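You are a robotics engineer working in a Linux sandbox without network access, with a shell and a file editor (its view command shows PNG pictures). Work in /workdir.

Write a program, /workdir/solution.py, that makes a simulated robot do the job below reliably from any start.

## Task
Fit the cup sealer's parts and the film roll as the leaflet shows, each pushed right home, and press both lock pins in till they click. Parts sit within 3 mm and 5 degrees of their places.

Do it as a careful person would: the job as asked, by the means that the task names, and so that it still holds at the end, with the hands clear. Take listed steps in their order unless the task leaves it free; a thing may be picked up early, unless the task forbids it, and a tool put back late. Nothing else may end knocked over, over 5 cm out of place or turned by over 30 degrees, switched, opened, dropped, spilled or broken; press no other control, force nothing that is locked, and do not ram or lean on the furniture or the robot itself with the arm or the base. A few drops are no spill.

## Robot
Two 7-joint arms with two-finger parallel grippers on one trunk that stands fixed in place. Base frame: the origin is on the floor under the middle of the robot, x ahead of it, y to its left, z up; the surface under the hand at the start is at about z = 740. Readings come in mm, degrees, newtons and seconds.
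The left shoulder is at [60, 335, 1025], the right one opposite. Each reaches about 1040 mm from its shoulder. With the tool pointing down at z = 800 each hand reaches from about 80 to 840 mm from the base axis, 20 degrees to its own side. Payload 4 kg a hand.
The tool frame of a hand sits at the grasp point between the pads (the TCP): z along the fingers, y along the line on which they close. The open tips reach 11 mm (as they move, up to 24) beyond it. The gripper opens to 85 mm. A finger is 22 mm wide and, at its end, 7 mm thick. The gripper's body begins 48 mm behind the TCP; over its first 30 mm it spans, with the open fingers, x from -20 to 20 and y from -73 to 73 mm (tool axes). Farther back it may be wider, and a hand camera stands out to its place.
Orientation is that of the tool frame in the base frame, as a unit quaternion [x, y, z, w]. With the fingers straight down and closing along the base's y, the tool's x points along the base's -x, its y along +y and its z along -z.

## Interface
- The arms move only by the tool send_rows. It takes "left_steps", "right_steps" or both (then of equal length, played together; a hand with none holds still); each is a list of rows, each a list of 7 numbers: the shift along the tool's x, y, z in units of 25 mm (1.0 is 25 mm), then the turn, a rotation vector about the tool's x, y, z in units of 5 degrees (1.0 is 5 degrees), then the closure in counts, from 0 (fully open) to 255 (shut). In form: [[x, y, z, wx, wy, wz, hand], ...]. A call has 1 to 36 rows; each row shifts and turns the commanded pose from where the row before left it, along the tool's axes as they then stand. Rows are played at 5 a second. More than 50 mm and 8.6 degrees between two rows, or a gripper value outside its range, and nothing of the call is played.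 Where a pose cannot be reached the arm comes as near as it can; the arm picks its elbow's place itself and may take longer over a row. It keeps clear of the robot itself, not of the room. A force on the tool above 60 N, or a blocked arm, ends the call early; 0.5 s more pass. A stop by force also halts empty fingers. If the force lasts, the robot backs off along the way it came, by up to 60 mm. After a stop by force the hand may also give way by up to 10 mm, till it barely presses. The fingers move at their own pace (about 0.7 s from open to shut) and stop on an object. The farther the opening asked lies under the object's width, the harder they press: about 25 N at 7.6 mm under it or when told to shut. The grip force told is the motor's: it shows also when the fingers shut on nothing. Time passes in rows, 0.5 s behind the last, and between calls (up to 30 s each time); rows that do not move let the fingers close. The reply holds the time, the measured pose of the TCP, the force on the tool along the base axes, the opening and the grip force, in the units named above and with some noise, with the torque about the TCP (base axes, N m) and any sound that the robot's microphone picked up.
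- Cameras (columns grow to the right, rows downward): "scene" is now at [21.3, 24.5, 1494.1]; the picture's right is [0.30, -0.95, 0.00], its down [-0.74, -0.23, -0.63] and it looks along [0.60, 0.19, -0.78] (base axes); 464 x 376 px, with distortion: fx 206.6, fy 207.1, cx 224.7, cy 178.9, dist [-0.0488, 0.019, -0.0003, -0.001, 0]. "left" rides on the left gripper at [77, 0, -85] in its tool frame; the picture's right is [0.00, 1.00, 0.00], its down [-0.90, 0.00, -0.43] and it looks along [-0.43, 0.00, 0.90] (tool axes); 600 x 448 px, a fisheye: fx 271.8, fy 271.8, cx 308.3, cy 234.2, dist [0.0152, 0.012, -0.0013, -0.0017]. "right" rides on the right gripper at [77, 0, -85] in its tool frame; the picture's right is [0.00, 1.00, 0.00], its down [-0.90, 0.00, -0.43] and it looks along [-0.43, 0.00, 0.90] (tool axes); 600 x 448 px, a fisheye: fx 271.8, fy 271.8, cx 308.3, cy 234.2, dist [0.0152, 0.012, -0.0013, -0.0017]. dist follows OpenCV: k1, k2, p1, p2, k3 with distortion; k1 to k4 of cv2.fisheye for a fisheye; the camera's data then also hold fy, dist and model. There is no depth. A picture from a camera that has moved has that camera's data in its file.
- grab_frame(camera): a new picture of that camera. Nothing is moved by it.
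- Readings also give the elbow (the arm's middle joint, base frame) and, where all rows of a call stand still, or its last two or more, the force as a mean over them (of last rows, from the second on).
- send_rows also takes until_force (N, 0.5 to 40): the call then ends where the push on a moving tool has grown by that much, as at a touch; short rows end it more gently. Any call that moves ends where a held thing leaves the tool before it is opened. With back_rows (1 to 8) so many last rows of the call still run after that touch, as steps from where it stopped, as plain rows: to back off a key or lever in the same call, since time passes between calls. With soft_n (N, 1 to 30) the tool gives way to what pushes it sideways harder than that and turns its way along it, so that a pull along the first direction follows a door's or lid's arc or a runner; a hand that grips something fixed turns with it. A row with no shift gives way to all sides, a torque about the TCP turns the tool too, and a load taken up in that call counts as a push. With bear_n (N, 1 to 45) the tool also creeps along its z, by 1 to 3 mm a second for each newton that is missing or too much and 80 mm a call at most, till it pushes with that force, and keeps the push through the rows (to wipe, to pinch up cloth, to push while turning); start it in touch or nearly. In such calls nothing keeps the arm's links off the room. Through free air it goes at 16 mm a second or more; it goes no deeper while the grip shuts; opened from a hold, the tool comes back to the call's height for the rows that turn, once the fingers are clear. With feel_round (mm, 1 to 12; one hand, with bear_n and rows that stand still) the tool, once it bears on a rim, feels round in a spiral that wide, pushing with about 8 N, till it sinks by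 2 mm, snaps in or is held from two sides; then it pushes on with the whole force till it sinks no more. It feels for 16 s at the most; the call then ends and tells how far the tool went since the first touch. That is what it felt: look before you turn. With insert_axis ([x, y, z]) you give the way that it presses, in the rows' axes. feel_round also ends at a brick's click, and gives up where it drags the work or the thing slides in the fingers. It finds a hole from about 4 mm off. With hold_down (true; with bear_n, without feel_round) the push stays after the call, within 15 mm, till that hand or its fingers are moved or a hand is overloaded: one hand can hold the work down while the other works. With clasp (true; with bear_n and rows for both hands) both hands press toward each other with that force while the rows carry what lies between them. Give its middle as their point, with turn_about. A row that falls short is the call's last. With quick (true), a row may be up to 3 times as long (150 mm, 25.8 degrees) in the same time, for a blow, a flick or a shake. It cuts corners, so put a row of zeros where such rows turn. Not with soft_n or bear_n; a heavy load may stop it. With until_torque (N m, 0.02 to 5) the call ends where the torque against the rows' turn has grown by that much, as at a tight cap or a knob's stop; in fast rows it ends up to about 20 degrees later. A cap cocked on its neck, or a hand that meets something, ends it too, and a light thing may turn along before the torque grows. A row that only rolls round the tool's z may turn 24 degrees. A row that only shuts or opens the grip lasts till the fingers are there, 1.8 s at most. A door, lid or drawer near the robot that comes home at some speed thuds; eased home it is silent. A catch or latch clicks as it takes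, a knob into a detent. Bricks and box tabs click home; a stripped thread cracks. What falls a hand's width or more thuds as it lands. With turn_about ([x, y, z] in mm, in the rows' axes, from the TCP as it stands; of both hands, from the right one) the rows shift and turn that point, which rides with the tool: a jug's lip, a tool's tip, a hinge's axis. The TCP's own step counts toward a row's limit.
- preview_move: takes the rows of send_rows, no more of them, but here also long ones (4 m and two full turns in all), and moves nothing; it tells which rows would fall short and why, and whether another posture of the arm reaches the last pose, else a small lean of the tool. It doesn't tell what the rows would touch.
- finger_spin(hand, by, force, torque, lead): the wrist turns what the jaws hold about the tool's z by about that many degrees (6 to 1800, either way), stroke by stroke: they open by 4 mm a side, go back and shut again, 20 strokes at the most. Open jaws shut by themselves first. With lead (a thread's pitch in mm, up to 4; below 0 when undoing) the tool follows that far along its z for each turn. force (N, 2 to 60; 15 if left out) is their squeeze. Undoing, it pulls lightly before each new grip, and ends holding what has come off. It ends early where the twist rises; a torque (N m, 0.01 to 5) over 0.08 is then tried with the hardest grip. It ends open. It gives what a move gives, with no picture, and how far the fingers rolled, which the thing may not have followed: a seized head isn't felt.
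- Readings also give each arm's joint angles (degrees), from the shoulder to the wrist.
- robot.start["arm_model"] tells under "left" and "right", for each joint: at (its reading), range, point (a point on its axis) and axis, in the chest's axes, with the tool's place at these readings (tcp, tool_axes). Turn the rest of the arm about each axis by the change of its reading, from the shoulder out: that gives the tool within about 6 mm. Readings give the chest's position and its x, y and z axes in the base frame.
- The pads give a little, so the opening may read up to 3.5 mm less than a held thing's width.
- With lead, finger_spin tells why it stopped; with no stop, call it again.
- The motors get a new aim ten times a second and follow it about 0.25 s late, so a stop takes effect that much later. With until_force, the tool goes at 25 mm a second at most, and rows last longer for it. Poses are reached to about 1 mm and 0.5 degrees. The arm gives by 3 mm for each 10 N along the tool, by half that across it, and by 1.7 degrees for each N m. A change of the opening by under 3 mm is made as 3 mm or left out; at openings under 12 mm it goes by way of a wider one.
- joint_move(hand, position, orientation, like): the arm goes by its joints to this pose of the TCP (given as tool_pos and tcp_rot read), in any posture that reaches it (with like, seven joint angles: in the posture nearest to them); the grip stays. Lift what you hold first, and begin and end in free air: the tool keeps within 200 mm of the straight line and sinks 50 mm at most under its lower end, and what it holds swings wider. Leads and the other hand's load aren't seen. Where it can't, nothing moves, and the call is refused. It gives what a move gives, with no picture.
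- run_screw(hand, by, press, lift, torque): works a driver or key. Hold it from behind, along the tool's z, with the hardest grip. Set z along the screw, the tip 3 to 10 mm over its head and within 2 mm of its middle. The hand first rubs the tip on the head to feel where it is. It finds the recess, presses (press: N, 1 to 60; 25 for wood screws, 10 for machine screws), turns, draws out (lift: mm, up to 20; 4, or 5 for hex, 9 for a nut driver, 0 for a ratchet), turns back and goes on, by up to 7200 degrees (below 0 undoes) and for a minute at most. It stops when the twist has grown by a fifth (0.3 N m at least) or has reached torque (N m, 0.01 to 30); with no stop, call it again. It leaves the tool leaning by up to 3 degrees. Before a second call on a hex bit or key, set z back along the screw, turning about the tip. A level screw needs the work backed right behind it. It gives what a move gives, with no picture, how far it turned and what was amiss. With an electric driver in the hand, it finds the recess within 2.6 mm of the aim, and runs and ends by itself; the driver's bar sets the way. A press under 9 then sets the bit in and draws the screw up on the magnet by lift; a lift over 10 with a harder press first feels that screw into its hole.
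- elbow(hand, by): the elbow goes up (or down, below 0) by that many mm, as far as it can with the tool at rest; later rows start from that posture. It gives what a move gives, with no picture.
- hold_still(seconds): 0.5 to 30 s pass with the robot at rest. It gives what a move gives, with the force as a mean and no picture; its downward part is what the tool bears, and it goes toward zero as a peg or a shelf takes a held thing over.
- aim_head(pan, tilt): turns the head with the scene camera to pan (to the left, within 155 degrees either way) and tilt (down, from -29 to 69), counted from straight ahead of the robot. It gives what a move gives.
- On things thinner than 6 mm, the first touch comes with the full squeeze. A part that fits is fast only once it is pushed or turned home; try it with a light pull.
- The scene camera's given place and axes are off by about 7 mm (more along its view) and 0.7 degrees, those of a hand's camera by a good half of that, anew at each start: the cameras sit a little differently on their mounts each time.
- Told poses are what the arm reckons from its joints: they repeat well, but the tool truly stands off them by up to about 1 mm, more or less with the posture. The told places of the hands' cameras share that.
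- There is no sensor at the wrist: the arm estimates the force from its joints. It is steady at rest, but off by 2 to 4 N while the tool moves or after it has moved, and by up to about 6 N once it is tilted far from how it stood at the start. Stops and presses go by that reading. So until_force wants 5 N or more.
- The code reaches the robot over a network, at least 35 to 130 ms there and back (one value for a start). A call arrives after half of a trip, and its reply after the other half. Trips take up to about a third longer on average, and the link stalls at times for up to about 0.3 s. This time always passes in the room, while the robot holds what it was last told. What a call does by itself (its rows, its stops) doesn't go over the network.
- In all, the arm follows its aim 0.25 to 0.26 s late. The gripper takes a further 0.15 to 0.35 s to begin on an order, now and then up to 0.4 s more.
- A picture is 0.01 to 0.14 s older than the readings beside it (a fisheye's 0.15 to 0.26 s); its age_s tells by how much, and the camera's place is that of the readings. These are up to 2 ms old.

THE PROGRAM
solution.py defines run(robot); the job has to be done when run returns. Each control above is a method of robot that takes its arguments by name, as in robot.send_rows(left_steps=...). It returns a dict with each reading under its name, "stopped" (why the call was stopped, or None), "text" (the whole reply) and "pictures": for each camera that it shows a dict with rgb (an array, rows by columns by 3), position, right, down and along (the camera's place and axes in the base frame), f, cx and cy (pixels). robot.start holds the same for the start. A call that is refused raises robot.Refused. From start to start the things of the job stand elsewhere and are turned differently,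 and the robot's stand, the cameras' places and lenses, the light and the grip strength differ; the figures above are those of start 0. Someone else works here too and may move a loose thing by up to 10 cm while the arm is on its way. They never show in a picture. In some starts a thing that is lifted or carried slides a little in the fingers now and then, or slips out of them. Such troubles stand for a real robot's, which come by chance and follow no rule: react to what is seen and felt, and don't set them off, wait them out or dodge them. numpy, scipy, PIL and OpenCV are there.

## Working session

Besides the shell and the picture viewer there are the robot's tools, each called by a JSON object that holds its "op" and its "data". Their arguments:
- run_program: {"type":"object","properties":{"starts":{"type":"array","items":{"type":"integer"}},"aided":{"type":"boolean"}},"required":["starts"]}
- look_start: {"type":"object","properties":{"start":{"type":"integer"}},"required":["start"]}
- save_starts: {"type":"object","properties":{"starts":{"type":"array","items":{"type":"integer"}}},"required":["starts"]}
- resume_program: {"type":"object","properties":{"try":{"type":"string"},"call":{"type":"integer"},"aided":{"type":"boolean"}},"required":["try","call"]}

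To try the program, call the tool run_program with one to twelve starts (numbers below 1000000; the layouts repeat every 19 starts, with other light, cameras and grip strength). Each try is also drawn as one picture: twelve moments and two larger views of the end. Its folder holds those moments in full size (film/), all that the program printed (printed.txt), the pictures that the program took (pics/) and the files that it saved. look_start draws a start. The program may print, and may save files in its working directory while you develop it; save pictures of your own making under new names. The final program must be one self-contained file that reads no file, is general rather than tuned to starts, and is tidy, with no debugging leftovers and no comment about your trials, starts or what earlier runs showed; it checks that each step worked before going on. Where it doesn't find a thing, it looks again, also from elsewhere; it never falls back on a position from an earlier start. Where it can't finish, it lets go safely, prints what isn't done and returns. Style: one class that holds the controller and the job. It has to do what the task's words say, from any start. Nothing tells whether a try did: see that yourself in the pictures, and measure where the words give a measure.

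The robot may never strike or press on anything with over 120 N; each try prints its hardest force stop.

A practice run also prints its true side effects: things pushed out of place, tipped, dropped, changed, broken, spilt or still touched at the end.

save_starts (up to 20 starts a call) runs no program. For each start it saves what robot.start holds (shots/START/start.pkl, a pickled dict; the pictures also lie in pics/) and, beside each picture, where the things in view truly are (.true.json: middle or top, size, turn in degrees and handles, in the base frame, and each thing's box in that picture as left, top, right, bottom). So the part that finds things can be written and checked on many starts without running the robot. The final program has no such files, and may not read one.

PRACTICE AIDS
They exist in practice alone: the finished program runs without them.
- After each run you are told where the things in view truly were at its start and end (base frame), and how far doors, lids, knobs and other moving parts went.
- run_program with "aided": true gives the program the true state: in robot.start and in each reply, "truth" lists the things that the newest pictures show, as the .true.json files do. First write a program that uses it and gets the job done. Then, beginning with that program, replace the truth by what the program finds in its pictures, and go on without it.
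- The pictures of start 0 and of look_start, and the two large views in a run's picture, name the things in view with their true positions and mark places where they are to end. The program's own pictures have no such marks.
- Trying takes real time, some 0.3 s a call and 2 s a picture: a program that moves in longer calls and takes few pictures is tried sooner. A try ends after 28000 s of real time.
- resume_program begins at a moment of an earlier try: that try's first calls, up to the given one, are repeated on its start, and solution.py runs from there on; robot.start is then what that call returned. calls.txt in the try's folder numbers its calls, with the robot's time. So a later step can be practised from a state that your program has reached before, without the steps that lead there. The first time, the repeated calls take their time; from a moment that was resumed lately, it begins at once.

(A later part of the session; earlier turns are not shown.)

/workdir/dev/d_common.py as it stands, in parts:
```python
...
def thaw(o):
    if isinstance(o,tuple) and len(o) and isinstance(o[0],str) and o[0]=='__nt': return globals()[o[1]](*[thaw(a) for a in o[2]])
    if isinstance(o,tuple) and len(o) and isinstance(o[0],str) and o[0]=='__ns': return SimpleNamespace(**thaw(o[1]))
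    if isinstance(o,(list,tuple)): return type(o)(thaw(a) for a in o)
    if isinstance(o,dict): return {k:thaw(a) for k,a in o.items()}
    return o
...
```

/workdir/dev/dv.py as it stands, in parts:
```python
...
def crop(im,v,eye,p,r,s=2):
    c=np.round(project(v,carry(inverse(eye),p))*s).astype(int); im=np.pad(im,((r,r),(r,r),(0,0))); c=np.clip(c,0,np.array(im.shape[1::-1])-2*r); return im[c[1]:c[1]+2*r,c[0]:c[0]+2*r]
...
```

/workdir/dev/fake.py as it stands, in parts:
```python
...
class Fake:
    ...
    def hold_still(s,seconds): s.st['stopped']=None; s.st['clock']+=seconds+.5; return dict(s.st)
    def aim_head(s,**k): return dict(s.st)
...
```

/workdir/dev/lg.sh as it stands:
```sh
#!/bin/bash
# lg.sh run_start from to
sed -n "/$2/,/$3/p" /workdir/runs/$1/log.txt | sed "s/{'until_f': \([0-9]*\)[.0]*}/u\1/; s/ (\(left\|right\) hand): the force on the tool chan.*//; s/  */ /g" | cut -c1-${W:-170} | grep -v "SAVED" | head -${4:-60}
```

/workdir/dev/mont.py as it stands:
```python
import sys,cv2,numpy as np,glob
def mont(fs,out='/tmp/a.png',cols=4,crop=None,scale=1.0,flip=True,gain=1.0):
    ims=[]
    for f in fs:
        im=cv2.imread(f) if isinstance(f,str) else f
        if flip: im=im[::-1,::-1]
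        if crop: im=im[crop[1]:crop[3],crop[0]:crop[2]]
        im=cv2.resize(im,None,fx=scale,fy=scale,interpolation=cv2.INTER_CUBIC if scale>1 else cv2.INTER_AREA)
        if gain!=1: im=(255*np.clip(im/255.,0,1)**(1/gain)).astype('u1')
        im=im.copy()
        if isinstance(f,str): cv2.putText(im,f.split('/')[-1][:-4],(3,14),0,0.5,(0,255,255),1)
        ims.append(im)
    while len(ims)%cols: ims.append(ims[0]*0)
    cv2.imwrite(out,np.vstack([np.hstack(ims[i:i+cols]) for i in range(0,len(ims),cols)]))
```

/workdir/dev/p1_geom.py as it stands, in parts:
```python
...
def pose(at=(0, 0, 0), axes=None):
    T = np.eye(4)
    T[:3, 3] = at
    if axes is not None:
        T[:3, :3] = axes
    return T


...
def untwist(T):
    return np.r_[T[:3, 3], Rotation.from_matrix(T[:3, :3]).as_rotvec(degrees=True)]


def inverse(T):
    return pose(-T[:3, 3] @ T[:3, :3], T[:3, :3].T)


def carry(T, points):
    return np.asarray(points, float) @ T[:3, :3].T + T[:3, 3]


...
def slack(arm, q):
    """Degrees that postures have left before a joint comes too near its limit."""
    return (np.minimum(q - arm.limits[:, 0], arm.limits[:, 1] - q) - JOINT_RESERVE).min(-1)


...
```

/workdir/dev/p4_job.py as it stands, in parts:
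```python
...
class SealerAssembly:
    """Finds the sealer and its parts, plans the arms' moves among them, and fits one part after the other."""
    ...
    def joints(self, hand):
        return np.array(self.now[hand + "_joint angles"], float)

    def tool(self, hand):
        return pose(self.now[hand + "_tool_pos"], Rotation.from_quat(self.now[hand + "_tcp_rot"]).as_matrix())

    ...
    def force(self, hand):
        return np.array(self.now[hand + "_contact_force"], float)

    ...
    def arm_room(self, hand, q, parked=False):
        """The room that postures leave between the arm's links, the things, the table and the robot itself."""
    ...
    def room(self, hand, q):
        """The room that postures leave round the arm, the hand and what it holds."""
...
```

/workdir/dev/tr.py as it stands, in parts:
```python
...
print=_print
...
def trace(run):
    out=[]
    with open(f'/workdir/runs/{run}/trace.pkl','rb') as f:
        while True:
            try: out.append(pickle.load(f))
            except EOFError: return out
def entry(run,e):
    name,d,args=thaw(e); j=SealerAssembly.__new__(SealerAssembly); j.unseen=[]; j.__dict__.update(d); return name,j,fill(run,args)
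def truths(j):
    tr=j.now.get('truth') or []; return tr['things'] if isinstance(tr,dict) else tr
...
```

View /tmp/a.png

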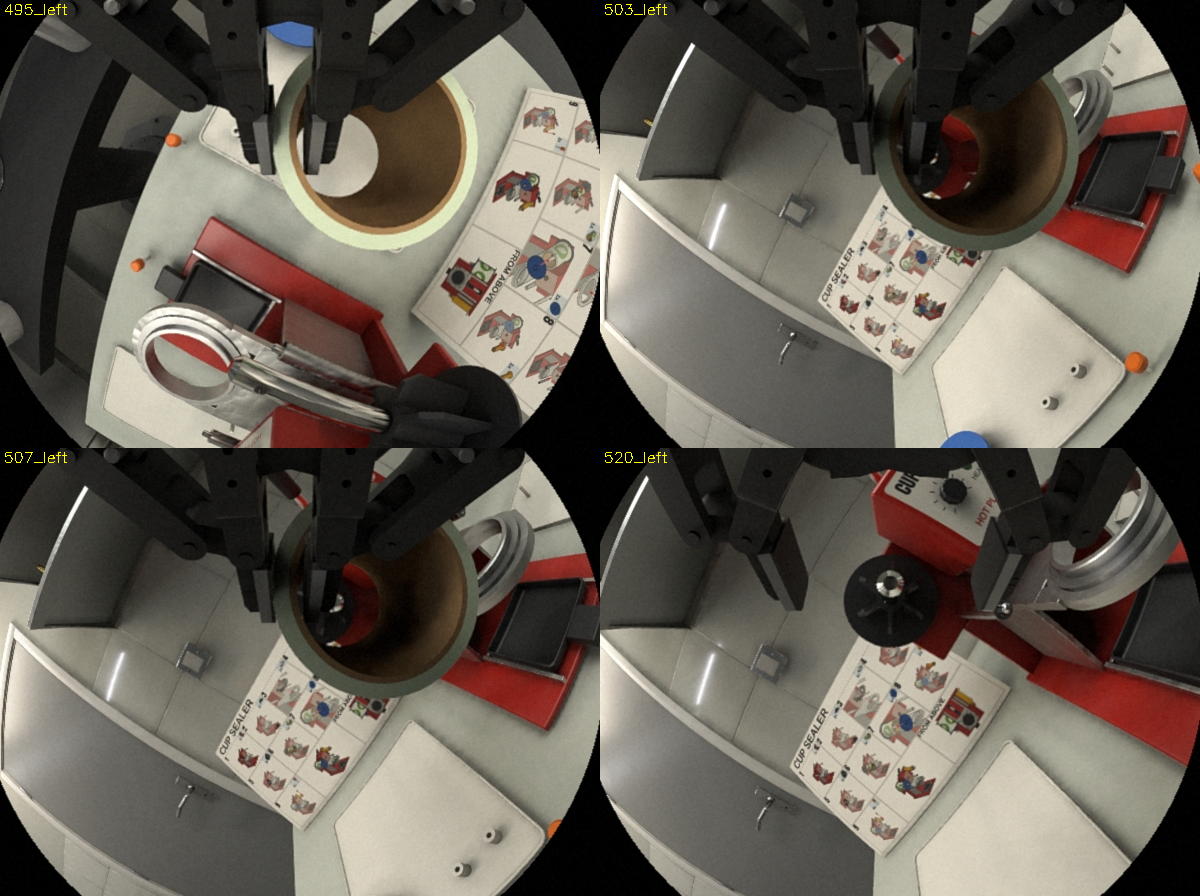

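```bash
cd /workdir/dev; export OMP_NUM_THREADS=1 OPENBLAS_NUM_THREADS=1; cat > /tmp/t30.py <<'E'
exec(open('/workdir/dev/tr.py').read())
d=thaw(pickle.load(open('/workdir/runs/012_start30/state_1.pkl','rb')))
T=trace('012_start30'); n,j0,a=entry('012_start30',T[-1])
j=SealerAssembly.__new__(SealerAssembly); j.__dict__.update(d); j.now=j0.now
print([(t.kind,t.pose[:3,3].round()) for t in j.loose]); print([untwist(T) for o,T in j.fixtures])
for t in truths(j0): print(t['name'],t['centre'])
E
python3 /tmp/t30.py; grep -n "found" ../runs/012_start30/log.txt | cut -c1-700; ./lg.sh 012_start27 "PLAN drip" "FAILED" 30 | grep -v track;  grep -n "60 N\|70 N\|passed its" ../runs/012_start20/log.txt | head -8 | cut -c1-150
```

```text
[('spool', array([ 767., -271.,  742.])), ('outer disc', array([350., 520., 745.])), ('inner disc', array([550., 479., 745.])), ('pin', array([293., 279., 742.])), ('pin', array([395., 357., 743.])), ('roll', array([465., 360., 745.])), ('ring', array([353., 527., 743.])), ('roller', array([ 566., -186.,  745.])), ('roller', array([ 566., -121.,  745.]))]
[array([699.5, 469.1, 743.3,   1.4,  26.9,  -5. ])]
cup sealer [475.0, 101.0, 938.0]
drip pan [477.0, 3.0, 779.0]
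cup ring [461.0, -263.0, 757.0]
guide roller [566.0, -120.0, 813.0]
guide roller [566.0, -185.0, 813.0]
inner reel disc [551.0, 480.0, 783.0]
sealing film roll [466.0, 360.0, 811.0]
outer reel disc [351.0, 519.0, 767.0]
take-up spool [768.0, -270.0, 816.0]
lock pin [395.0, 358.0, 768.0]
lock pin [294.0, 282.0, 762.0]
right sealer tray [466.0, -205.0, 758.0]
5:[37 100s] found spool [ 767 -271  742] 0.73 | outer disc [350 520 745] 0.74 | pan [ 398 -144  746] 0.91 | inner disc [550 479 745] 0.74 | pin [293 279 742] 0.55 | pin [395 357 743] 0.48 | roll [465 360 745] 0.62 | ring [353 527 743] 0.79 | roller [ 566 -186  745] 0.89 | roller [ 566 -121  745] 0.84 missing [] 264s leaflet [array([699.48, 469.06,  -5.  ])]
[39 108s] PLAN drip pan right cost 135 tilt 18 w 40 cam up n=2 3.4s
[63 173s] grip right 40.3 27.6
[69 178s] held true-est [-0.4 1. 0.6] -0
[79 199s] held true-est [-3. 0.6 4.3] 4
[79 199s] sealer [-0.8 0.9 0.5 -0.1] 0.98/157
[85 209s] held true-est [-2.4 0.6 4.7] 4
[85 209s] sealer [-0.3 -0.3 -0. 0. ] 0.34/187
drip pan: the sealer may have been shifted
[116 280s] SEALER AGAIN [476.77 12.6 -96.98] 0.65 0.65 0.21 0.65
 REFUSED joint_move it found no way there; nothing moved
 REFUSED joint_move it found no way there; nothing moved
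 REFUSED joint_move it found no way there; nothing moved
drip pan: the right hand finds no way to the place of the drip pan
[121 310s] PUT BACK
[130 333s] send r 53.3mm u6 F [-1.2 -0.2 3.8] at [259.8 -29.2 34.2] o 40.0 STOP row 25
drip pan: no hand finds a way to pick it and fit it
drip pan: no hand finds a way to pick it and fit it
drip pan: no hand finds a way to pick it and fit it
drip pan: no hand finds a way to pick it and fit it
drip pan: no hand finds a way to pick it and fit it
drip pan: no hand finds a way to pick it and fit it
[133 337s] FAILED drip pan
85:[311 571s]     join r 0.0mm {} F [-0.   0.3  2.7] at [435.3 230.9 812.9] o 13.0 STOP ght hand): the force on the tool passed its limit  {'stops so 
86:[312 573s]     join r 0.0mm {} F [-1.7  3.1  4.8] at [436.2 231.9 808. ] o 13.7 STOP ght hand): the force on the tool passed its limit  {'stops so 
87:[313 574s]     join r 0.0mm {} F [-3.4  1.7  5.3] at [438.4 231.2 803.8] o 23.8 STOP ght hand): the force on the tool passed its limit  {'stops so 
88:[314 576s]     join r 0.0mm {} F [-10.2 -27.3 -12.1] at [427.2 200.9 716.9] o 31.7 STOP ght hand): the force on the tool passed its limit  {'stops 
89:[315 577s]     join r 0.0mm {} F [-1.4 -0.8 -1.6] at [430.1 204.9 714.5] o 47.2 STOP ght hand): the arm was blocked; the commanded pose {'stops so 
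90:[316 579s]     join r 0.0mm {} F [-1.7  0.5  1.4] at [510.7  89.6 548.7] o 47.2  {'stops so far': '6, the hardest at 70 N'}
91:[317 582s]     join r 0.0mm {} F [-1.3  0.2 -1.5] at [ 567.4 -107.5  475.8] o 47.2  {'stops so far': '6, the hardest at 70 N'}
94:[318 613s]     send r 0.0mm {} F [-1.4  0.4 -1.3] at [ 567.3 -107.3  475.8] o 36.0  {'stops so far': '6, the hardest at 70 N'}
```

```bash
cd /workdir/runs; python3 -c "
import sys; sys.path.insert(0,'/workdir/dev')
from mont import mont
mont(['012_start33/film/04_'+[f for f in __import__('os').listdir('012_start33/film') if f.startswith('04')][0][3:],'012_start20/film/'+sorted(__import__('os').listdir('012_start20/film'))[9]],'/tmp/a.png',2)
"; ls 012_start33/film 012_start20/film | tr '\n' ' '
```

```text
012_start20/film: 00_0s.png 01_59s.png 02_78s.png 03_102s.png 04_163s.png 05_206s.png 06_242s.png 07_311s.png 08_386s.png 09_480s.png 10_564s.png 11_709s.png  012_start33/film: 00_0s.png 01_23s.png 02_78s.png 03_103s.png 04_157s.png 05_199s.png 06_237s.png 07_319s.png 08_397s.png 09_493s.png 10_623s.png 11_738s.png 
```

View /tmp/a.png

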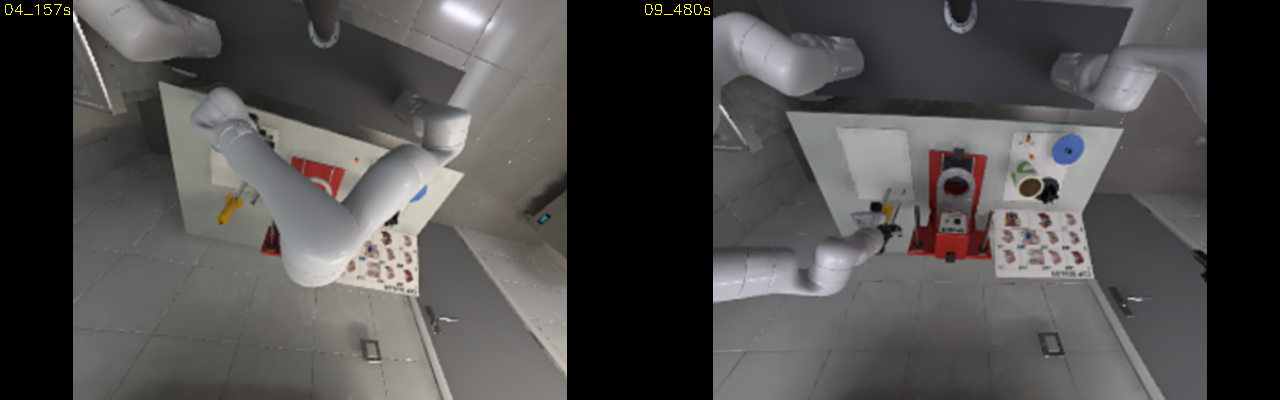

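```bash
cd /workdir/dev; cp ../solution.py /tmp/sol_012.py; cat > ../solution.py <<'E'
def run(robot):
    for pan in (-35, 35):
        robot.aim_head(pan=pan, tilt=0)
        robot.hold_still(seconds=0.5)
        robot.grab_frame(camera="scene")
E
cat > /tmp/t27.py <<'E'
exec(open('/workdir/dev/tr.py').read())
for f in sorted(glob.glob('/workdir/runs/012_start27/pics/*.true.json')):
    t=json.load(open(f)); t=t['things'] if isinstance(t,dict) else t
    print(os.path.basename(f),[(a['centre'],a['yaw']) for a in t if a['name']=='cup sealer'])
for e in trace('012_start27'):
    n,d,a=thaw(e); tr=d['now'].get('truth') or []; tr=tr['things'] if isinstance(tr,dict) else tr
    print(n,d['robot'],[(a['centre'],a['yaw']) for a in tr if a['name']=='cup sealer'],untwist(d['sealer'])[[0,1,5]] if d['sealer'] is not None else '')
E
python3 /tmp/t27.py | tail -12; sed -n '76,122p' ../runs/012_start27/calls.txt | tr '\n' ';'
```

```text
find_sealer 13 [([474.0, -4.0, 938.0], -91.0)] 
fit_mounts 39 [([474.0, -4.0, 938.0], -91.0)] [472.8  -5.4 -90.9]
find_parts 39 [([474.0, -4.0, 938.0], -91.0)] [473.7  -4.8 -90.9]
track 46 [([474.0, -4.0, 938.0], -91.0)] [473.7  -4.8 -90.9]
track 52 [([474.0, -4.0, 938.0], -91.0)] [473.7  -4.8 -90.9]
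track 58 [([474.0, -4.0, 938.0], -91.0)] [473.7  -4.8 -90.9]
track_held 69 [([474.0, -4.0, 938.0], -91.0)] [473.7  -4.8 -90.9]
track_held 79 [([474.0, -4.0, 938.0], -91.0)] [473.7  -4.8 -90.9]
track_sealer 79 [([474.0, -4.0, 938.0], -91.0)] [473.7  -4.8 -90.9]
track_held 85 [([474.0, -4.0, 938.0], -91.0)] [474.7  -4.1 -90.9]
track_sealer 85 [([474.0, -4.0, 938.0], -91.0)] [474.7  -4.1 -90.9]
76 197.0 s joint_move;77 198.3 s joint_move;78 199.3 s hold_still;79 199.4 s grab_frame;80 205.3 s send_rows;81 206.1 s send_rows;82 206.8 s send_rows;83 207.6 s send_rows;84 208.6 s hold_still;85 208.7 s grab_frame;86 209.6 s send_rows;87 212.6 s send_rows;88 216.1 s joint_move;89 217.2 s joint_move;90 218.3 s joint_move;91 220.4 s joint_move;92 222.5 s joint_move;93 225.4 s joint_move;94 229.1 s joint_move;95 232.9 s joint_move;96 236.4 s joint_move;97 240.1 s joint_move;98 241.2 s hold_still;99 241.2 s grab_frame;100 244.7 s joint_move;101 248.1 s joint_move;102 251.3 s joint_move;103 254.5 s joint_move;104 257.5 s joint_move;105 260.7 s joint_move;106 261.7 s hold_still;107 261.8 s grab_frame;108 265.2 s joint_move;109 268.4 s joint_move;110 269.5 s hold_still;111 269.6 s grab_frame;112 272.8 s joint_move;113 276.1 s joint_move;114 277.1 s hold_still;115 277.1 s grab_frame;116 280.4 s joint_move;117 306.6 s joint_move;118 310.5 s joint_move;119 314.0 s joint_move;120 316.5 s joint_move;121 318.8 s joint_move;122 322.2 s joint_move;
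```

{"op": "run_program", "data": {"starts": [20,33,30,27,19,21]}}

```text
start 20: the program ran to its end; ended at 6 s after 6 calls; force stops 0; side effects: none; picture: runs/013_start20/film.png
truly, at the start (base frame, mm): cup sealer middle [477.0, -2.0, 938.0], turned -94.0 degrees; drip pan middle [348.0, -243.0, 755.0], turned -90.0 degrees; cup ring middle [344.0, -379.0, 757.0], turned -79.0 degrees; guide roller middle [516.0, -220.0, 813.0], turned -90.0 degrees; guide roller middle [516.0, -285.0, 813.0], turned -90.0 degrees; inner reel disc middle [485.0, 385.0, 783.0], turned -89.0 degrees; sealing film roll middle [402.0, 263.0, 811.0], turned -89.0 degrees; outer reel disc middle [297.0, 408.0, 767.0], turned 118.0 degrees; take-up spool middle [641.0, -315.0, 816.0], turned 75.0 degrees; lock pin middle [328.0, 276.0, 768.0], turned 173.0 degrees; lock pin middle [260.0, 257.0, 754.0], turned 97.0 degrees; right sealer tray middle [416.0, -305.0, 758.0], turned -90.0 degrees
truly, at the end (base frame, mm): cup sealer middle [477.0, -2.0, 938.0], turned -94.0 degrees; drip pan middle [348.0, -243.0, 755.0], turned -90.0 degrees; cup ring middle [344.0, -379.0, 757.0], turned -79.0 degrees; guide roller middle [516.0, -220.0, 813.0], turned -90.0 degrees; guide roller middle [516.0, -285.0, 813.0], turned -90.0 degrees; inner reel disc middle [485.0, 385.0, 783.0], turned -89.0 degrees; sealing film roll middle [402.0, 263.0, 811.0], turned -89.0 degrees; outer reel disc middle [297.0, 408.0, 767.0], turned 118.0 degrees; take-up spool middle [641.0, -315.0, 816.0], turned 75.0 degrees; lock pin middle [328.0, 276.0, 768.0], turned 173.0 degrees; lock pin middle [260.0, 257.0, 754.0], turned 97.0 degrees; right sealer tray middle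 [416.0, -305.0, 758.0], turned -90.0 degrees

start 33: the program ran to its end; ended at 6 s after 6 calls; force stops 0; side effects: none; picture: runs/013_start33/film.png
truly, at the start (base frame, mm): cup sealer middle [484.0, 99.0, 938.0], turned -88.0 degrees; drip pan middle [348.0, -143.0, 755.0], turned -90.0 degrees; cup ring middle [350.0, -276.0, 757.0], turned 87.0 degrees; guide roller middle [516.0, -120.0, 813.0], turned -90.0 degrees; guide roller middle [516.0, -185.0, 813.0], turned -90.0 degrees; inner reel disc middle [501.0, 480.0, 783.0], turned -90.0 degrees; sealing film roll middle [416.0, 360.0, 811.0], turned -90.0 degrees; outer reel disc middle [341.0, 514.0, 767.0], turned 48.0 degrees; take-up spool middle [643.0, -237.0, 816.0], turned -52.0 degrees; lock pin middle [245.0, 400.0, 762.0], turned -30.0 degrees; lock pin middle [281.0, 229.0, 762.0], turned -81.0 degrees; right sealer tray middle [416.0, -205.0, 758.0], turned -90.0 degrees
truly, at the end (base frame, mm): cup sealer middle [484.0, 99.0, 938.0], turned -88.0 degrees; drip pan middle [348.0, -143.0, 755.0], turned -90.0 degrees; cup ring middle [350.0, -276.0, 757.0], turned 87.0 degrees; guide roller middle [516.0, -120.0, 813.0], turned -90.0 degrees; guide roller middle [516.0, -185.0, 813.0], turned -90.0 degrees; inner reel disc middle [501.0, 480.0, 783.0], turned -90.0 degrees; sealing film roll middle [416.0, 360.0, 811.0], turned -90.0 degrees; outer reel disc middle [341.0, 514.0, 767.0], turned 48.0 degrees; take-up spool middle [643.0, -237.0, 816.0], turned -52.0 degrees; lock pin middle [245.0, 400.0, 762.0], turned -30.0 degrees; lock pin middle [281.0, 229.0, 762.0], turned -81.0 degrees; right sealer tray middle [416.0, -205.0, 758.0], turned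 -90.0 degrees

start 30: the program ran to its end; ended at 6 s after 6 calls; force stops 0; side effects: none; picture: runs/013_start30/film.png
truly, at the start (base frame, mm): cup sealer middle [475.0, 101.0, 938.0], turned 1.0 degrees; drip pan middle [398.0, -143.0, 755.0], turned -90.0 degrees; cup ring middle [461.0, -263.0, 757.0], turned -90.0 degrees; guide roller middle [566.0, -120.0, 813.0], turned -90.0 degrees; guide roller middle [566.0, -185.0, 813.0], turned -90.0 degrees; inner reel disc middle [551.0, 480.0, 783.0], turned -90.0 degrees; sealing film roll middle [466.0, 360.0, 811.0], turned -90.0 degrees; outer reel disc middle [351.0, 519.0, 767.0], turned -60.0 degrees; take-up spool middle [768.0, -270.0, 816.0], turned 104.0 degrees; lock pin middle [395.0, 358.0, 768.0], turned -87.0 degrees; lock pin middle [294.0, 282.0, 762.0], turned -97.0 degrees; right sealer tray middle [466.0, -205.0, 758.0], turned -90.0 degrees; left sealer tray middle [466.0, 425.0, 751.0], turned -90.0 degrees
truly, at the end (base frame, mm): cup sealer middle [475.0, 101.0, 938.0], turned 1.0 degrees; drip pan middle [398.0, -143.0, 755.0], turned -90.0 degrees; cup ring middle [461.0, -263.0, 757.0], turned -90.0 degrees; guide roller middle [566.0, -120.0, 813.0], turned -90.0 degrees; guide roller middle [566.0, -185.0, 813.0], turned -90.0 degrees; inner reel disc middle [551.0, 480.0, 783.0], turned -90.0 degrees; sealing film roll middle [466.0, 360.0, 811.0], turned -90.0 degrees; outer reel disc middle [351.0, 519.0, 767.0], turned -60.0 degrees; take-up spool middle [768.0, -270.0, 816.0], turned 104.0 degrees; lock pin middle [395.0, 358.0, 768.0], turned -87.0 degrees; lock pin middle [294.0, 282.0, 762.0], turned -97.0 degrees; right sealer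 tray middle [466.0, -205.0, 758.0], turned -90.0 degrees; left sealer tray middle [466.0, 425.0, 751.0], turned -90.0 degrees

start 27: the program ran to its end; ended at 6 s after 6 calls; force stops 0; side effects: none; picture: runs/013_start27/film.png
truly, at the start (base frame, mm): cup sealer middle [474.0, -4.0, 938.0], turned -91.0 degrees; drip pan middle [354.0, -245.0, 755.0], turned 93.0 degrees; cup ring middle [400.0, -379.0, 757.0], turned 87.0 degrees; guide roller middle [516.0, -220.0, 813.0], turned -90.0 degrees; guide roller middle [516.0, -285.0, 813.0], turned -90.0 degrees; inner reel disc middle [501.0, 380.0, 783.0], turned -90.0 degrees; sealing film roll middle [416.0, 260.0, 811.0], turned -90.0 degrees; outer reel disc middle [319.0, 416.0, 767.0], turned 83.0 degrees; take-up spool middle [521.0, -375.0, 822.0], turned -90.0 degrees; lock pin middle [273.0, 305.0, 768.0], turned -30.0 degrees; lock pin middle [280.0, 35.0, 762.0], turned -175.0 degrees; right sealer tray middle [416.0, -305.0, 758.0], turned -90.0 degrees
truly, at the end (base frame, mm): cup sealer middle [474.0, -4.0, 938.0], turned -91.0 degrees; drip pan middle [354.0, -245.0, 755.0], turned 93.0 degrees; cup ring middle [400.0, -379.0, 757.0], turned 87.0 degrees; guide roller middle [516.0, -220.0, 813.0], turned -90.0 degrees; guide roller middle [516.0, -285.0, 813.0], turned -90.0 degrees; inner reel disc middle [501.0, 380.0, 783.0], turned -90.0 degrees; sealing film roll middle [416.0, 260.0, 811.0], turned -90.0 degrees; outer reel disc middle [319.0, 416.0, 767.0], turned 83.0 degrees; take-up spool middle [521.0, -375.0, 822.0], turned -90.0 degrees; lock pin middle [273.0, 305.0, 768.0], turned -30.0 degrees; lock pin middle [280.0, 35.0, 762.0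], turned -175.0 degrees; right sealer tray middle [416.0, -305.0, 758.0], turned -90.0 degrees

start 19: the program ran to its end; ended at 6 s after 6 calls; force stops 0; side effects: none; picture: runs/013_start19/film.png
truly, at the start (base frame, mm): cup sealer middle [523.0, 112.0, 938.0], turned 176.0 degrees; drip pan middle [348.0, -143.0, 755.0], turned -90.0 degrees; cup ring middle [411.0, -263.0, 757.0], turned -90.0 degrees; guide roller middle [516.0, -120.0, 813.0], turned -90.0 degrees; guide roller middle [516.0, -185.0, 813.0], turned -90.0 degrees; inner reel disc middle [501.0, 480.0, 783.0], turned -90.0 degrees; sealing film roll middle [416.0, 360.0, 811.0], turned -90.0 degrees; outer reel disc middle [327.0, 512.0, 767.0], turned -165.0 degrees; take-up spool middle [622.0, -218.0, 816.0], turned -135.0 degrees; lock pin middle [268.0, 407.0, 768.0], turned -75.0 degrees; lock pin middle [272.0, 257.0, 762.0], turned -148.0 degrees
truly, at the end (base frame, mm): cup sealer middle [523.0, 112.0, 938.0], turned 176.0 degrees; drip pan middle [348.0, -143.0, 755.0], turned -90.0 degrees; cup ring middle [411.0, -263.0, 757.0], turned -90.0 degrees; guide roller middle [516.0, -120.0, 813.0], turned -90.0 degrees; guide roller middle [516.0, -185.0, 813.0], turned -90.0 degrees; inner reel disc middle [501.0, 480.0, 783.0], turned -90.0 degrees; sealing film roll middle [416.0, 360.0, 811.0], turned -90.0 degrees; outer reel disc middle [327.0, 512.0, 767.0], turned -165.0 degrees; take-up spool middle [622.0, -218.0, 816.0], turned -135.0 degrees; lock pin middle [268.0, 407.0, 768.0], turned -75.0 degrees; lock pin middle [272.0, 257.0, 762.0], turned -148.0 degrees

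start 21: the program ran to its end; ended at 6 s after 6 calls; force stops 0; side effects: none; picture: runs/013_start21/film.png
truly, at the start (base frame, mm): cup sealer middle [582.0, 89.0, 938.0], turned -90.0 degrees; drip pan middle [448.0, -143.0, 755.0], turned -90.0 degrees; cup ring middle [511.0, -263.0, 757.0], turned -90.0 degrees; guide roller middle [616.0, -120.0, 813.0], turned -90.0 degrees; guide roller middle [616.0, -185.0, 813.0], turned -90.0 degrees; inner reel disc middle [601.0, 480.0, 783.0], turned -90.0 degrees; sealing film roll middle [516.0, 360.0, 811.0], turned -90.0 degrees; outer reel disc middle [431.0, 480.0, 767.0], turned -90.0 degrees; take-up spool middle [621.0, -275.0, 822.0], turned -90.0 degrees; lock pin middle [349.0, 391.0, 762.0], turned 16.0 degrees; lock pin middle [397.0, 372.0, 768.0], turned 14.0 degrees; right sealer tray middle [516.0, -205.0, 758.0], turned -90.0 degrees
truly, at the end (base frame, mm): cup sealer middle [582.0, 89.0, 938.0], turned -90.0 degrees; drip pan middle [448.0, -143.0, 755.0], turned -90.0 degrees; cup ring middle [511.0, -263.0, 757.0], turned -90.0 degrees; guide roller middle [616.0, -120.0, 813.0], turned -90.0 degrees; guide roller middle [616.0, -185.0, 813.0], turned -90.0 degrees; inner reel disc middle [601.0, 480.0, 783.0], turned -90.0 degrees; sealing film roll middle [516.0, 360.0, 811.0], turned -90.0 degrees; outer reel disc middle [431.0, 480.0, 767.0], turned -90.0 degrees; take-up spool middle [621.0, -275.0, 822.0], turned -90.0 degrees; lock pin middle [349.0, 391.0, 762.0], turned 16.0 degrees; lock pin middle [397.0, 372.0, 768.0], turned 14.0 degrees; right sealer tray middle [516.0, -205.0, 758.0], turned -90.0 degrees
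```

```bash
cd /workdir/runs; cp /tmp/sol_012.py ../solution.py; python3 -c "
import sys,glob; sys.path.insert(0,'/workdir/dev')
from mont import mont
f=[x for s in (20,33,30,27,19,21) for x in sorted(glob.glob(f'013_start{s}/pics/*scene.png'))[::-1] if '000_' not in x]
print(f[:4]); mont(f,'/tmp/a.png',4,scale=0.75)
"
```

```text
['013_start20/pics/006_scene.png', '013_start20/pics/003_scene.png', '013_start33/pics/006_scene.png', '013_start33/pics/003_scene.png']
```

View /tmp/a.png

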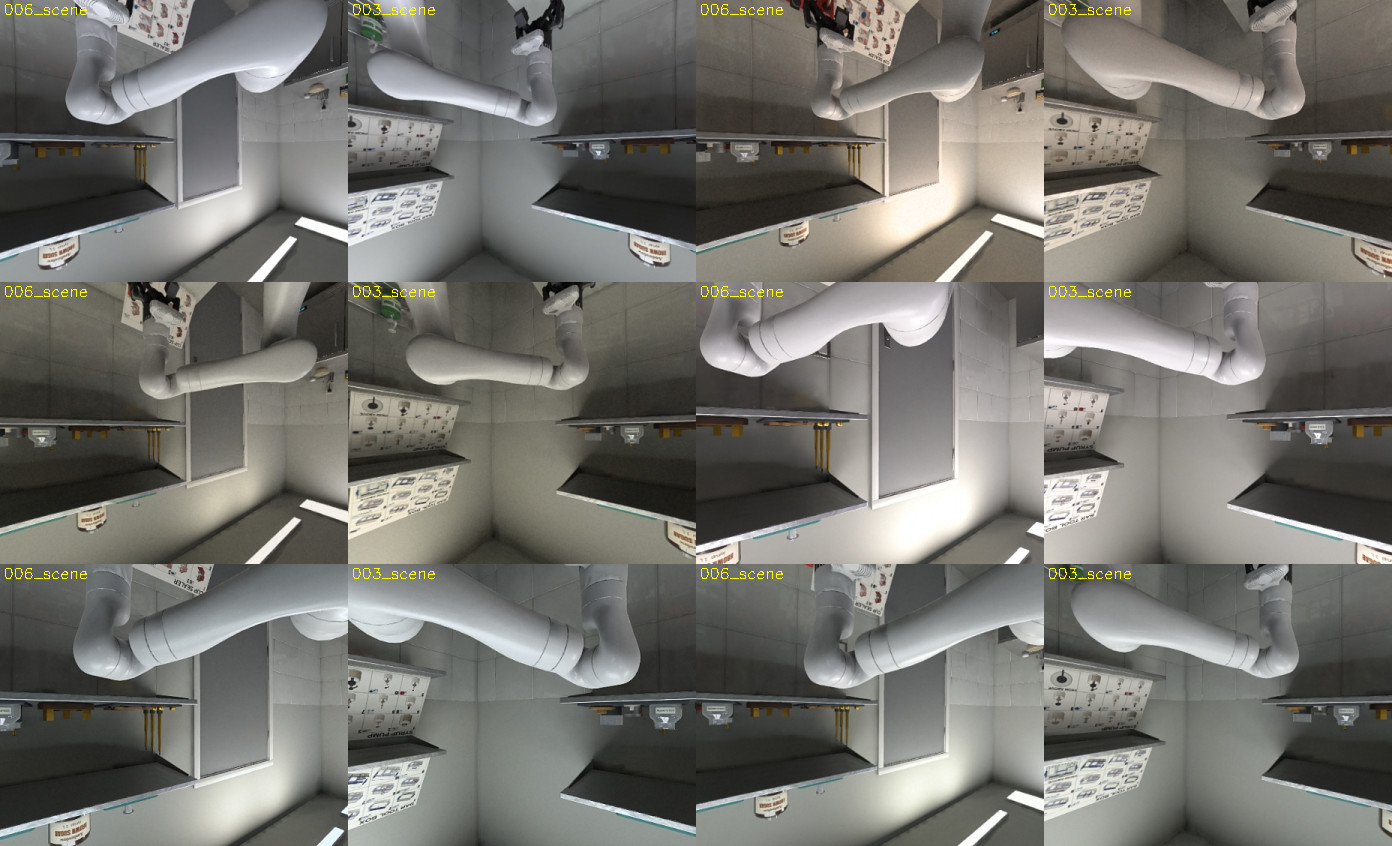

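```bash
cd /workdir/runs; python3 -c "
import cv2
a=cv2.imread('013_start20/pics/006_scene.png'); b=cv2.imread('013_start20/pics/003_scene.png')
import numpy as np
a=a[150:310,130:330]; b=b[150:310,220:420]
im=np.hstack([a,b]); im=(255*(im/255)**.6).astype('u1'); cv2.imwrite('/tmp/a.png',cv2.resize(im,None,fx=3.5,fy=3.5,interpolation=cv2.INTER_CUBIC))
"; cat 013_start20/pics/006_scene.json 013_start20/pics/003_scene.json | tr -d ' \n' | cut -c1-900
```

```text
{"position":[24.3,56.4,1579.9],"right":[0.5743,-0.8186,0.0],"down":[0.0009,0.0007,-1.0],"along":[0.8186,0.5743,0.0012],"f":191.9,"cx":224.7,"cy":178.9,"fy":192.3,"dist":[-0.0488,0.019,-0.0003,-0.001,0],"model":"radial","age_s":0.029}{"position":[24.3,-56.4,1579.9],"right":[-0.5749,-0.8182,0.0],"down":[0.001,-0.0007,-1.0],"along":[0.8182,-0.5749,0.0012],"f":191.9,"cx":224.7,"cy":178.9,"fy":192.3,"dist":[-0.0488,0.019,-0.0003,-0.001,0],"model":"radial","age_s":0.026}
```

View /tmp/a.png

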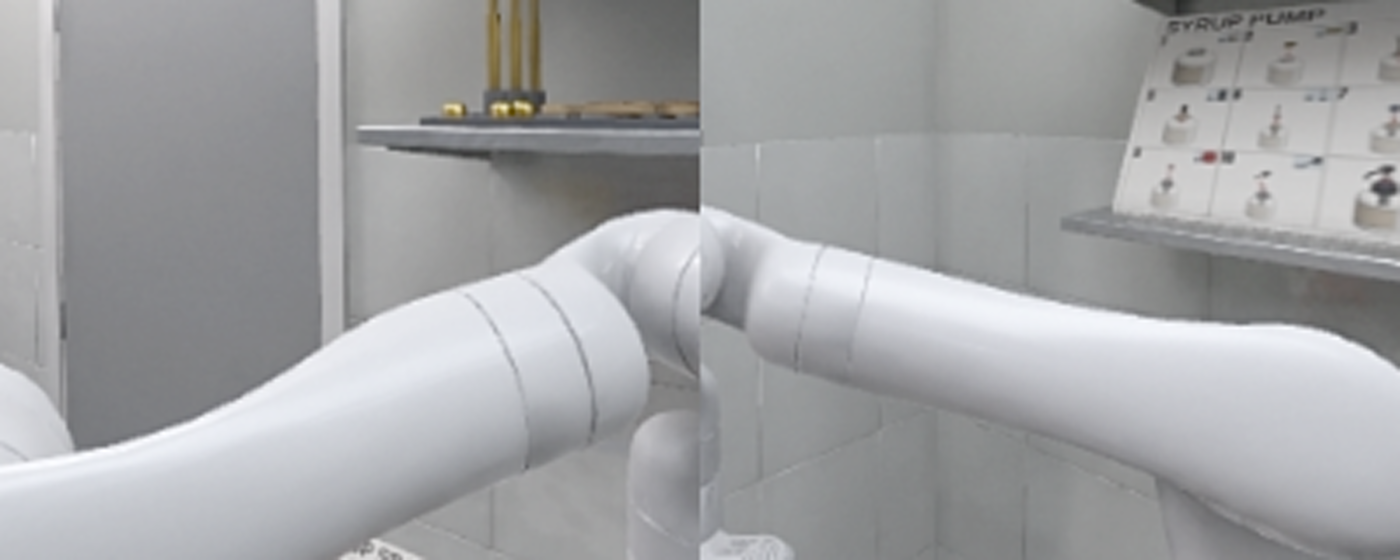

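```bash
cd /workdir/runs; ls 012_start27/film 012_start27/pics/*.png | tr '\n' ' ' | sed 's/012_start27.pics.//g'; python3 -c "
import sys,glob; sys.path.insert(0,'/workdir/dev')
from mont import mont
f=sorted(glob.glob('012_start27/film/*.png'))[6:10]+['012_start27/pics/079_right.png','012_start27/pics/085_right.png']
mont(f,'/tmp/a.png',3,flip=False,scale=0.8)
"
```

```text
000_left.png 000_right.png 000_scene.png 010_left.png 015_right.png 020_left.png 025_left.png 030_left.png 037_right.png 042_right.png 047_right.png 060_right.png 066_right.png 073_right.png 081_right.png 085_right.png 097_right.png 104_right.png 120_left.png 130_right.png 134_left.png 139_right.png  012_start27/film: 00_0s.png 01_20s.png 02_62s.png 03_85s.png 04_98s.png 05_147s.png 06_164s.png 07_197s.png 08_220s.png 09_262s.png 10_307s.png 11_348s.png [ WARN:0@0.042] global loadsave.cpp:275 findDecoder imread_('012_start27/pics/079_right.png'): can't open/read file: check file path/integrity
Traceback (most recent call last):
  File "<string>", line 5, in <module>
    mont(f,'/tmp/a.png',3,flip=False,scale=0.8)
    ~~~~^^^^^^^^^^^^^^^^^^^^^^^^^^^^^^^^^^^^^^^
  File "/workdir/dev/mont.py", line 8, in mont
    im=cv2.resize(im,None,fx=scale,fy=scale,interpolation=cv2.INTER_CUBIC if scale>1 else cv2.INTER_AREA)
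cv2.error: OpenCV(4.12.0) /io/opencv/modules/imgproc/src/resize.cpp:4208: error: (-215:Assertion failed) !ssize.empty() in function 'resize'
```

View /tmp/a.png

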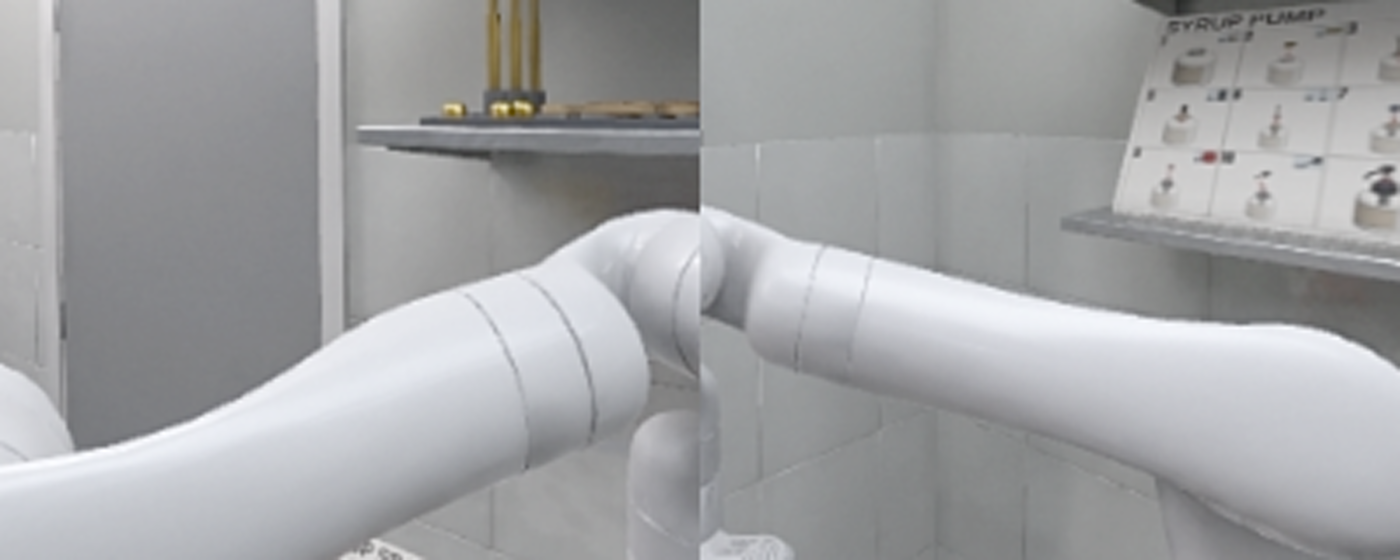

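```bash
cd /workdir/runs; python3 -c "
import sys,glob; sys.path.insert(0,'/workdir/dev')
from mont import mont
f=sorted(glob.glob('012_start27/film/*.png'))[7:10]+['012_start27/pics/097_right.png','012_start27/pics/104_right.png','012_start27/pics/120_left.png']
mont(f,'/tmp/a.png',3,flip=False,scale=0.75)
"; cat > /tmp/t27.py <<'E'
exec(open('/workdir/dev/tr.py').read())
for e in trace('012_start27')[-4:]:
    n,j,a=entry('012_start27',e); h='right'; q=j.joints(h); print(n,q,slack(j.arms[h],q),j.room(h,q[None]),j.arm_room(h,q[None]),carry(inverse(j.sealer),j.tool(h)[:3,3]),j.now['right_elbow'],j.force(h))
print(j.arms['right'].limits)
E
python3 /tmp/t27.py
```

```text
track_held [  42.3   52.4  -49.6   94.8   66.    63.5 -119.3] 30.700000000000003 [23.9] [40.] [-134.8 -159.5   78.2] [309.0, -113.0, 1284.9] [ 0.6 -0.4  0. ]
track_sealer [  42.3   52.4  -49.6   94.8   66.    63.5 -119.3] 30.700000000000003 [23.9] [40.] [-134.8 -159.5   78.2] [309.0, -113.0, 1284.9] [ 0.6 -0.4  0. ]
track_held [  30.4   44.6  -49.4  120.1   74.9   51.4 -131.3] 18.69999999999999 [8.5] [40.] [   0.2 -159.2   60.5] [316.0, -189.1, 1327.9] [ 0.3  0.3 -1. ]
track_sealer [  30.4   44.6  -49.4  120.1   74.9   51.4 -131.3] 18.69999999999999 [8.5] [40.] [   0.2 -159.2   60.5] [316.0, -189.1, 1327.9] [ 0.3  0.3 -1. ]
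[[-175.  175.]
 [-126.  126.]
 [-175.  175.]
 [   2.  145.]
 [-175.  175.]
 [-117.  117.]
 [-175.  175.]]Traceback (most recent call last):
  File "<string>", line 5, in <module>
    mont(f,'/tmp/a.png',3,flip=False,scale=0.75)
    ~~~~^^^^^^^^^^^^^^^^^^^^^^^^^^^^^^^^^^^^^^^^
  File "/workdir/dev/mont.py", line 14, in mont
    cv2.imwrite(out,np.vstack([np.hstack(ims[i:i+cols]) for i in range(0,len(ims),cols)]))
                    ~~~~~~~~~^^^^^^^^^^^^^^^^^^^^^^^^^^^^^^^^^^^^^^^^^^^^^^^^^^^^^^^^^^^^
    return _nx.concatenate(arrs, 0, dtype=dtype, casting=casting)
           ~~~~~~~~~~~~~~~^^^^^^^^^^^^^^^^^^^^^^^^^^^^^^^^^^^^^^^
ValueError: all the input array dimensions except for the concatenation axis must match exactly, but along dimension 1, the array at index 0 has size 1440 and the array at index 1 has size 1350
```

View /tmp/a.png

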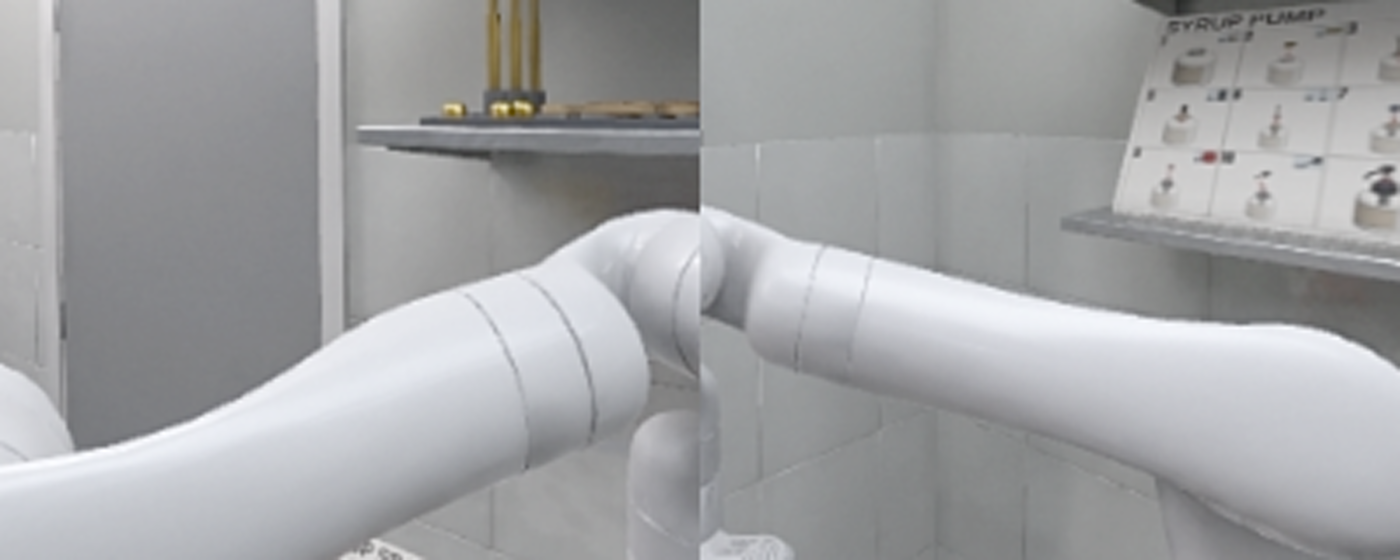

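```bash
cd /workdir/dev; cat > mont.py <<'E'
import cv2, numpy as np, os
def mont(files,out,cols,crop=None,scale=1,flip=False,gain=1):
    if os.path.exists(out): os.remove(out)
    ims=[]
    for f in files:
        im=cv2.imread(f) if isinstance(f,str) else f
        if crop: im=im[crop[1]:crop[3],crop[0]:crop[2]]
        if gain!=1: im=(255*(im/255)**(1/gain)).astype('u1')
        size=ims[0].shape[1::-1] if ims else (int(im.shape[1]*scale),int(im.shape[0]*scale))
        im=cv2.resize(im,size,interpolation=cv2.INTER_CUBIC if scale>1 else cv2.INTER_AREA)
        if flip: im=im[::-1,::-1].copy()
        if isinstance(f,str): cv2.putText(im,os.path.basename(f)[:-4],(3,14),0,0.45,(0,255,255),1)
        ims.append(im)
    ims+=[ims[0]*0]*(-len(ims)%cols)
    cv2.imwrite(out,np.vstack([np.hstack(ims[i:i+cols]) for i in range(0,len(ims),cols)]))
E
cd ../runs; python3 -c "
import sys,glob; sys.path.insert(0,'/workdir/dev')
from mont import mont
f=['012_start27/pics/097_right.png','012_start27/pics/104_right.png','012_start27/pics/120_left.png']+sorted(glob.glob('012_start27/film/*.png'))[7:10]
mont(f,'/tmp/a.png',3,scale=0.75)
"
```

```text
(no output)
```

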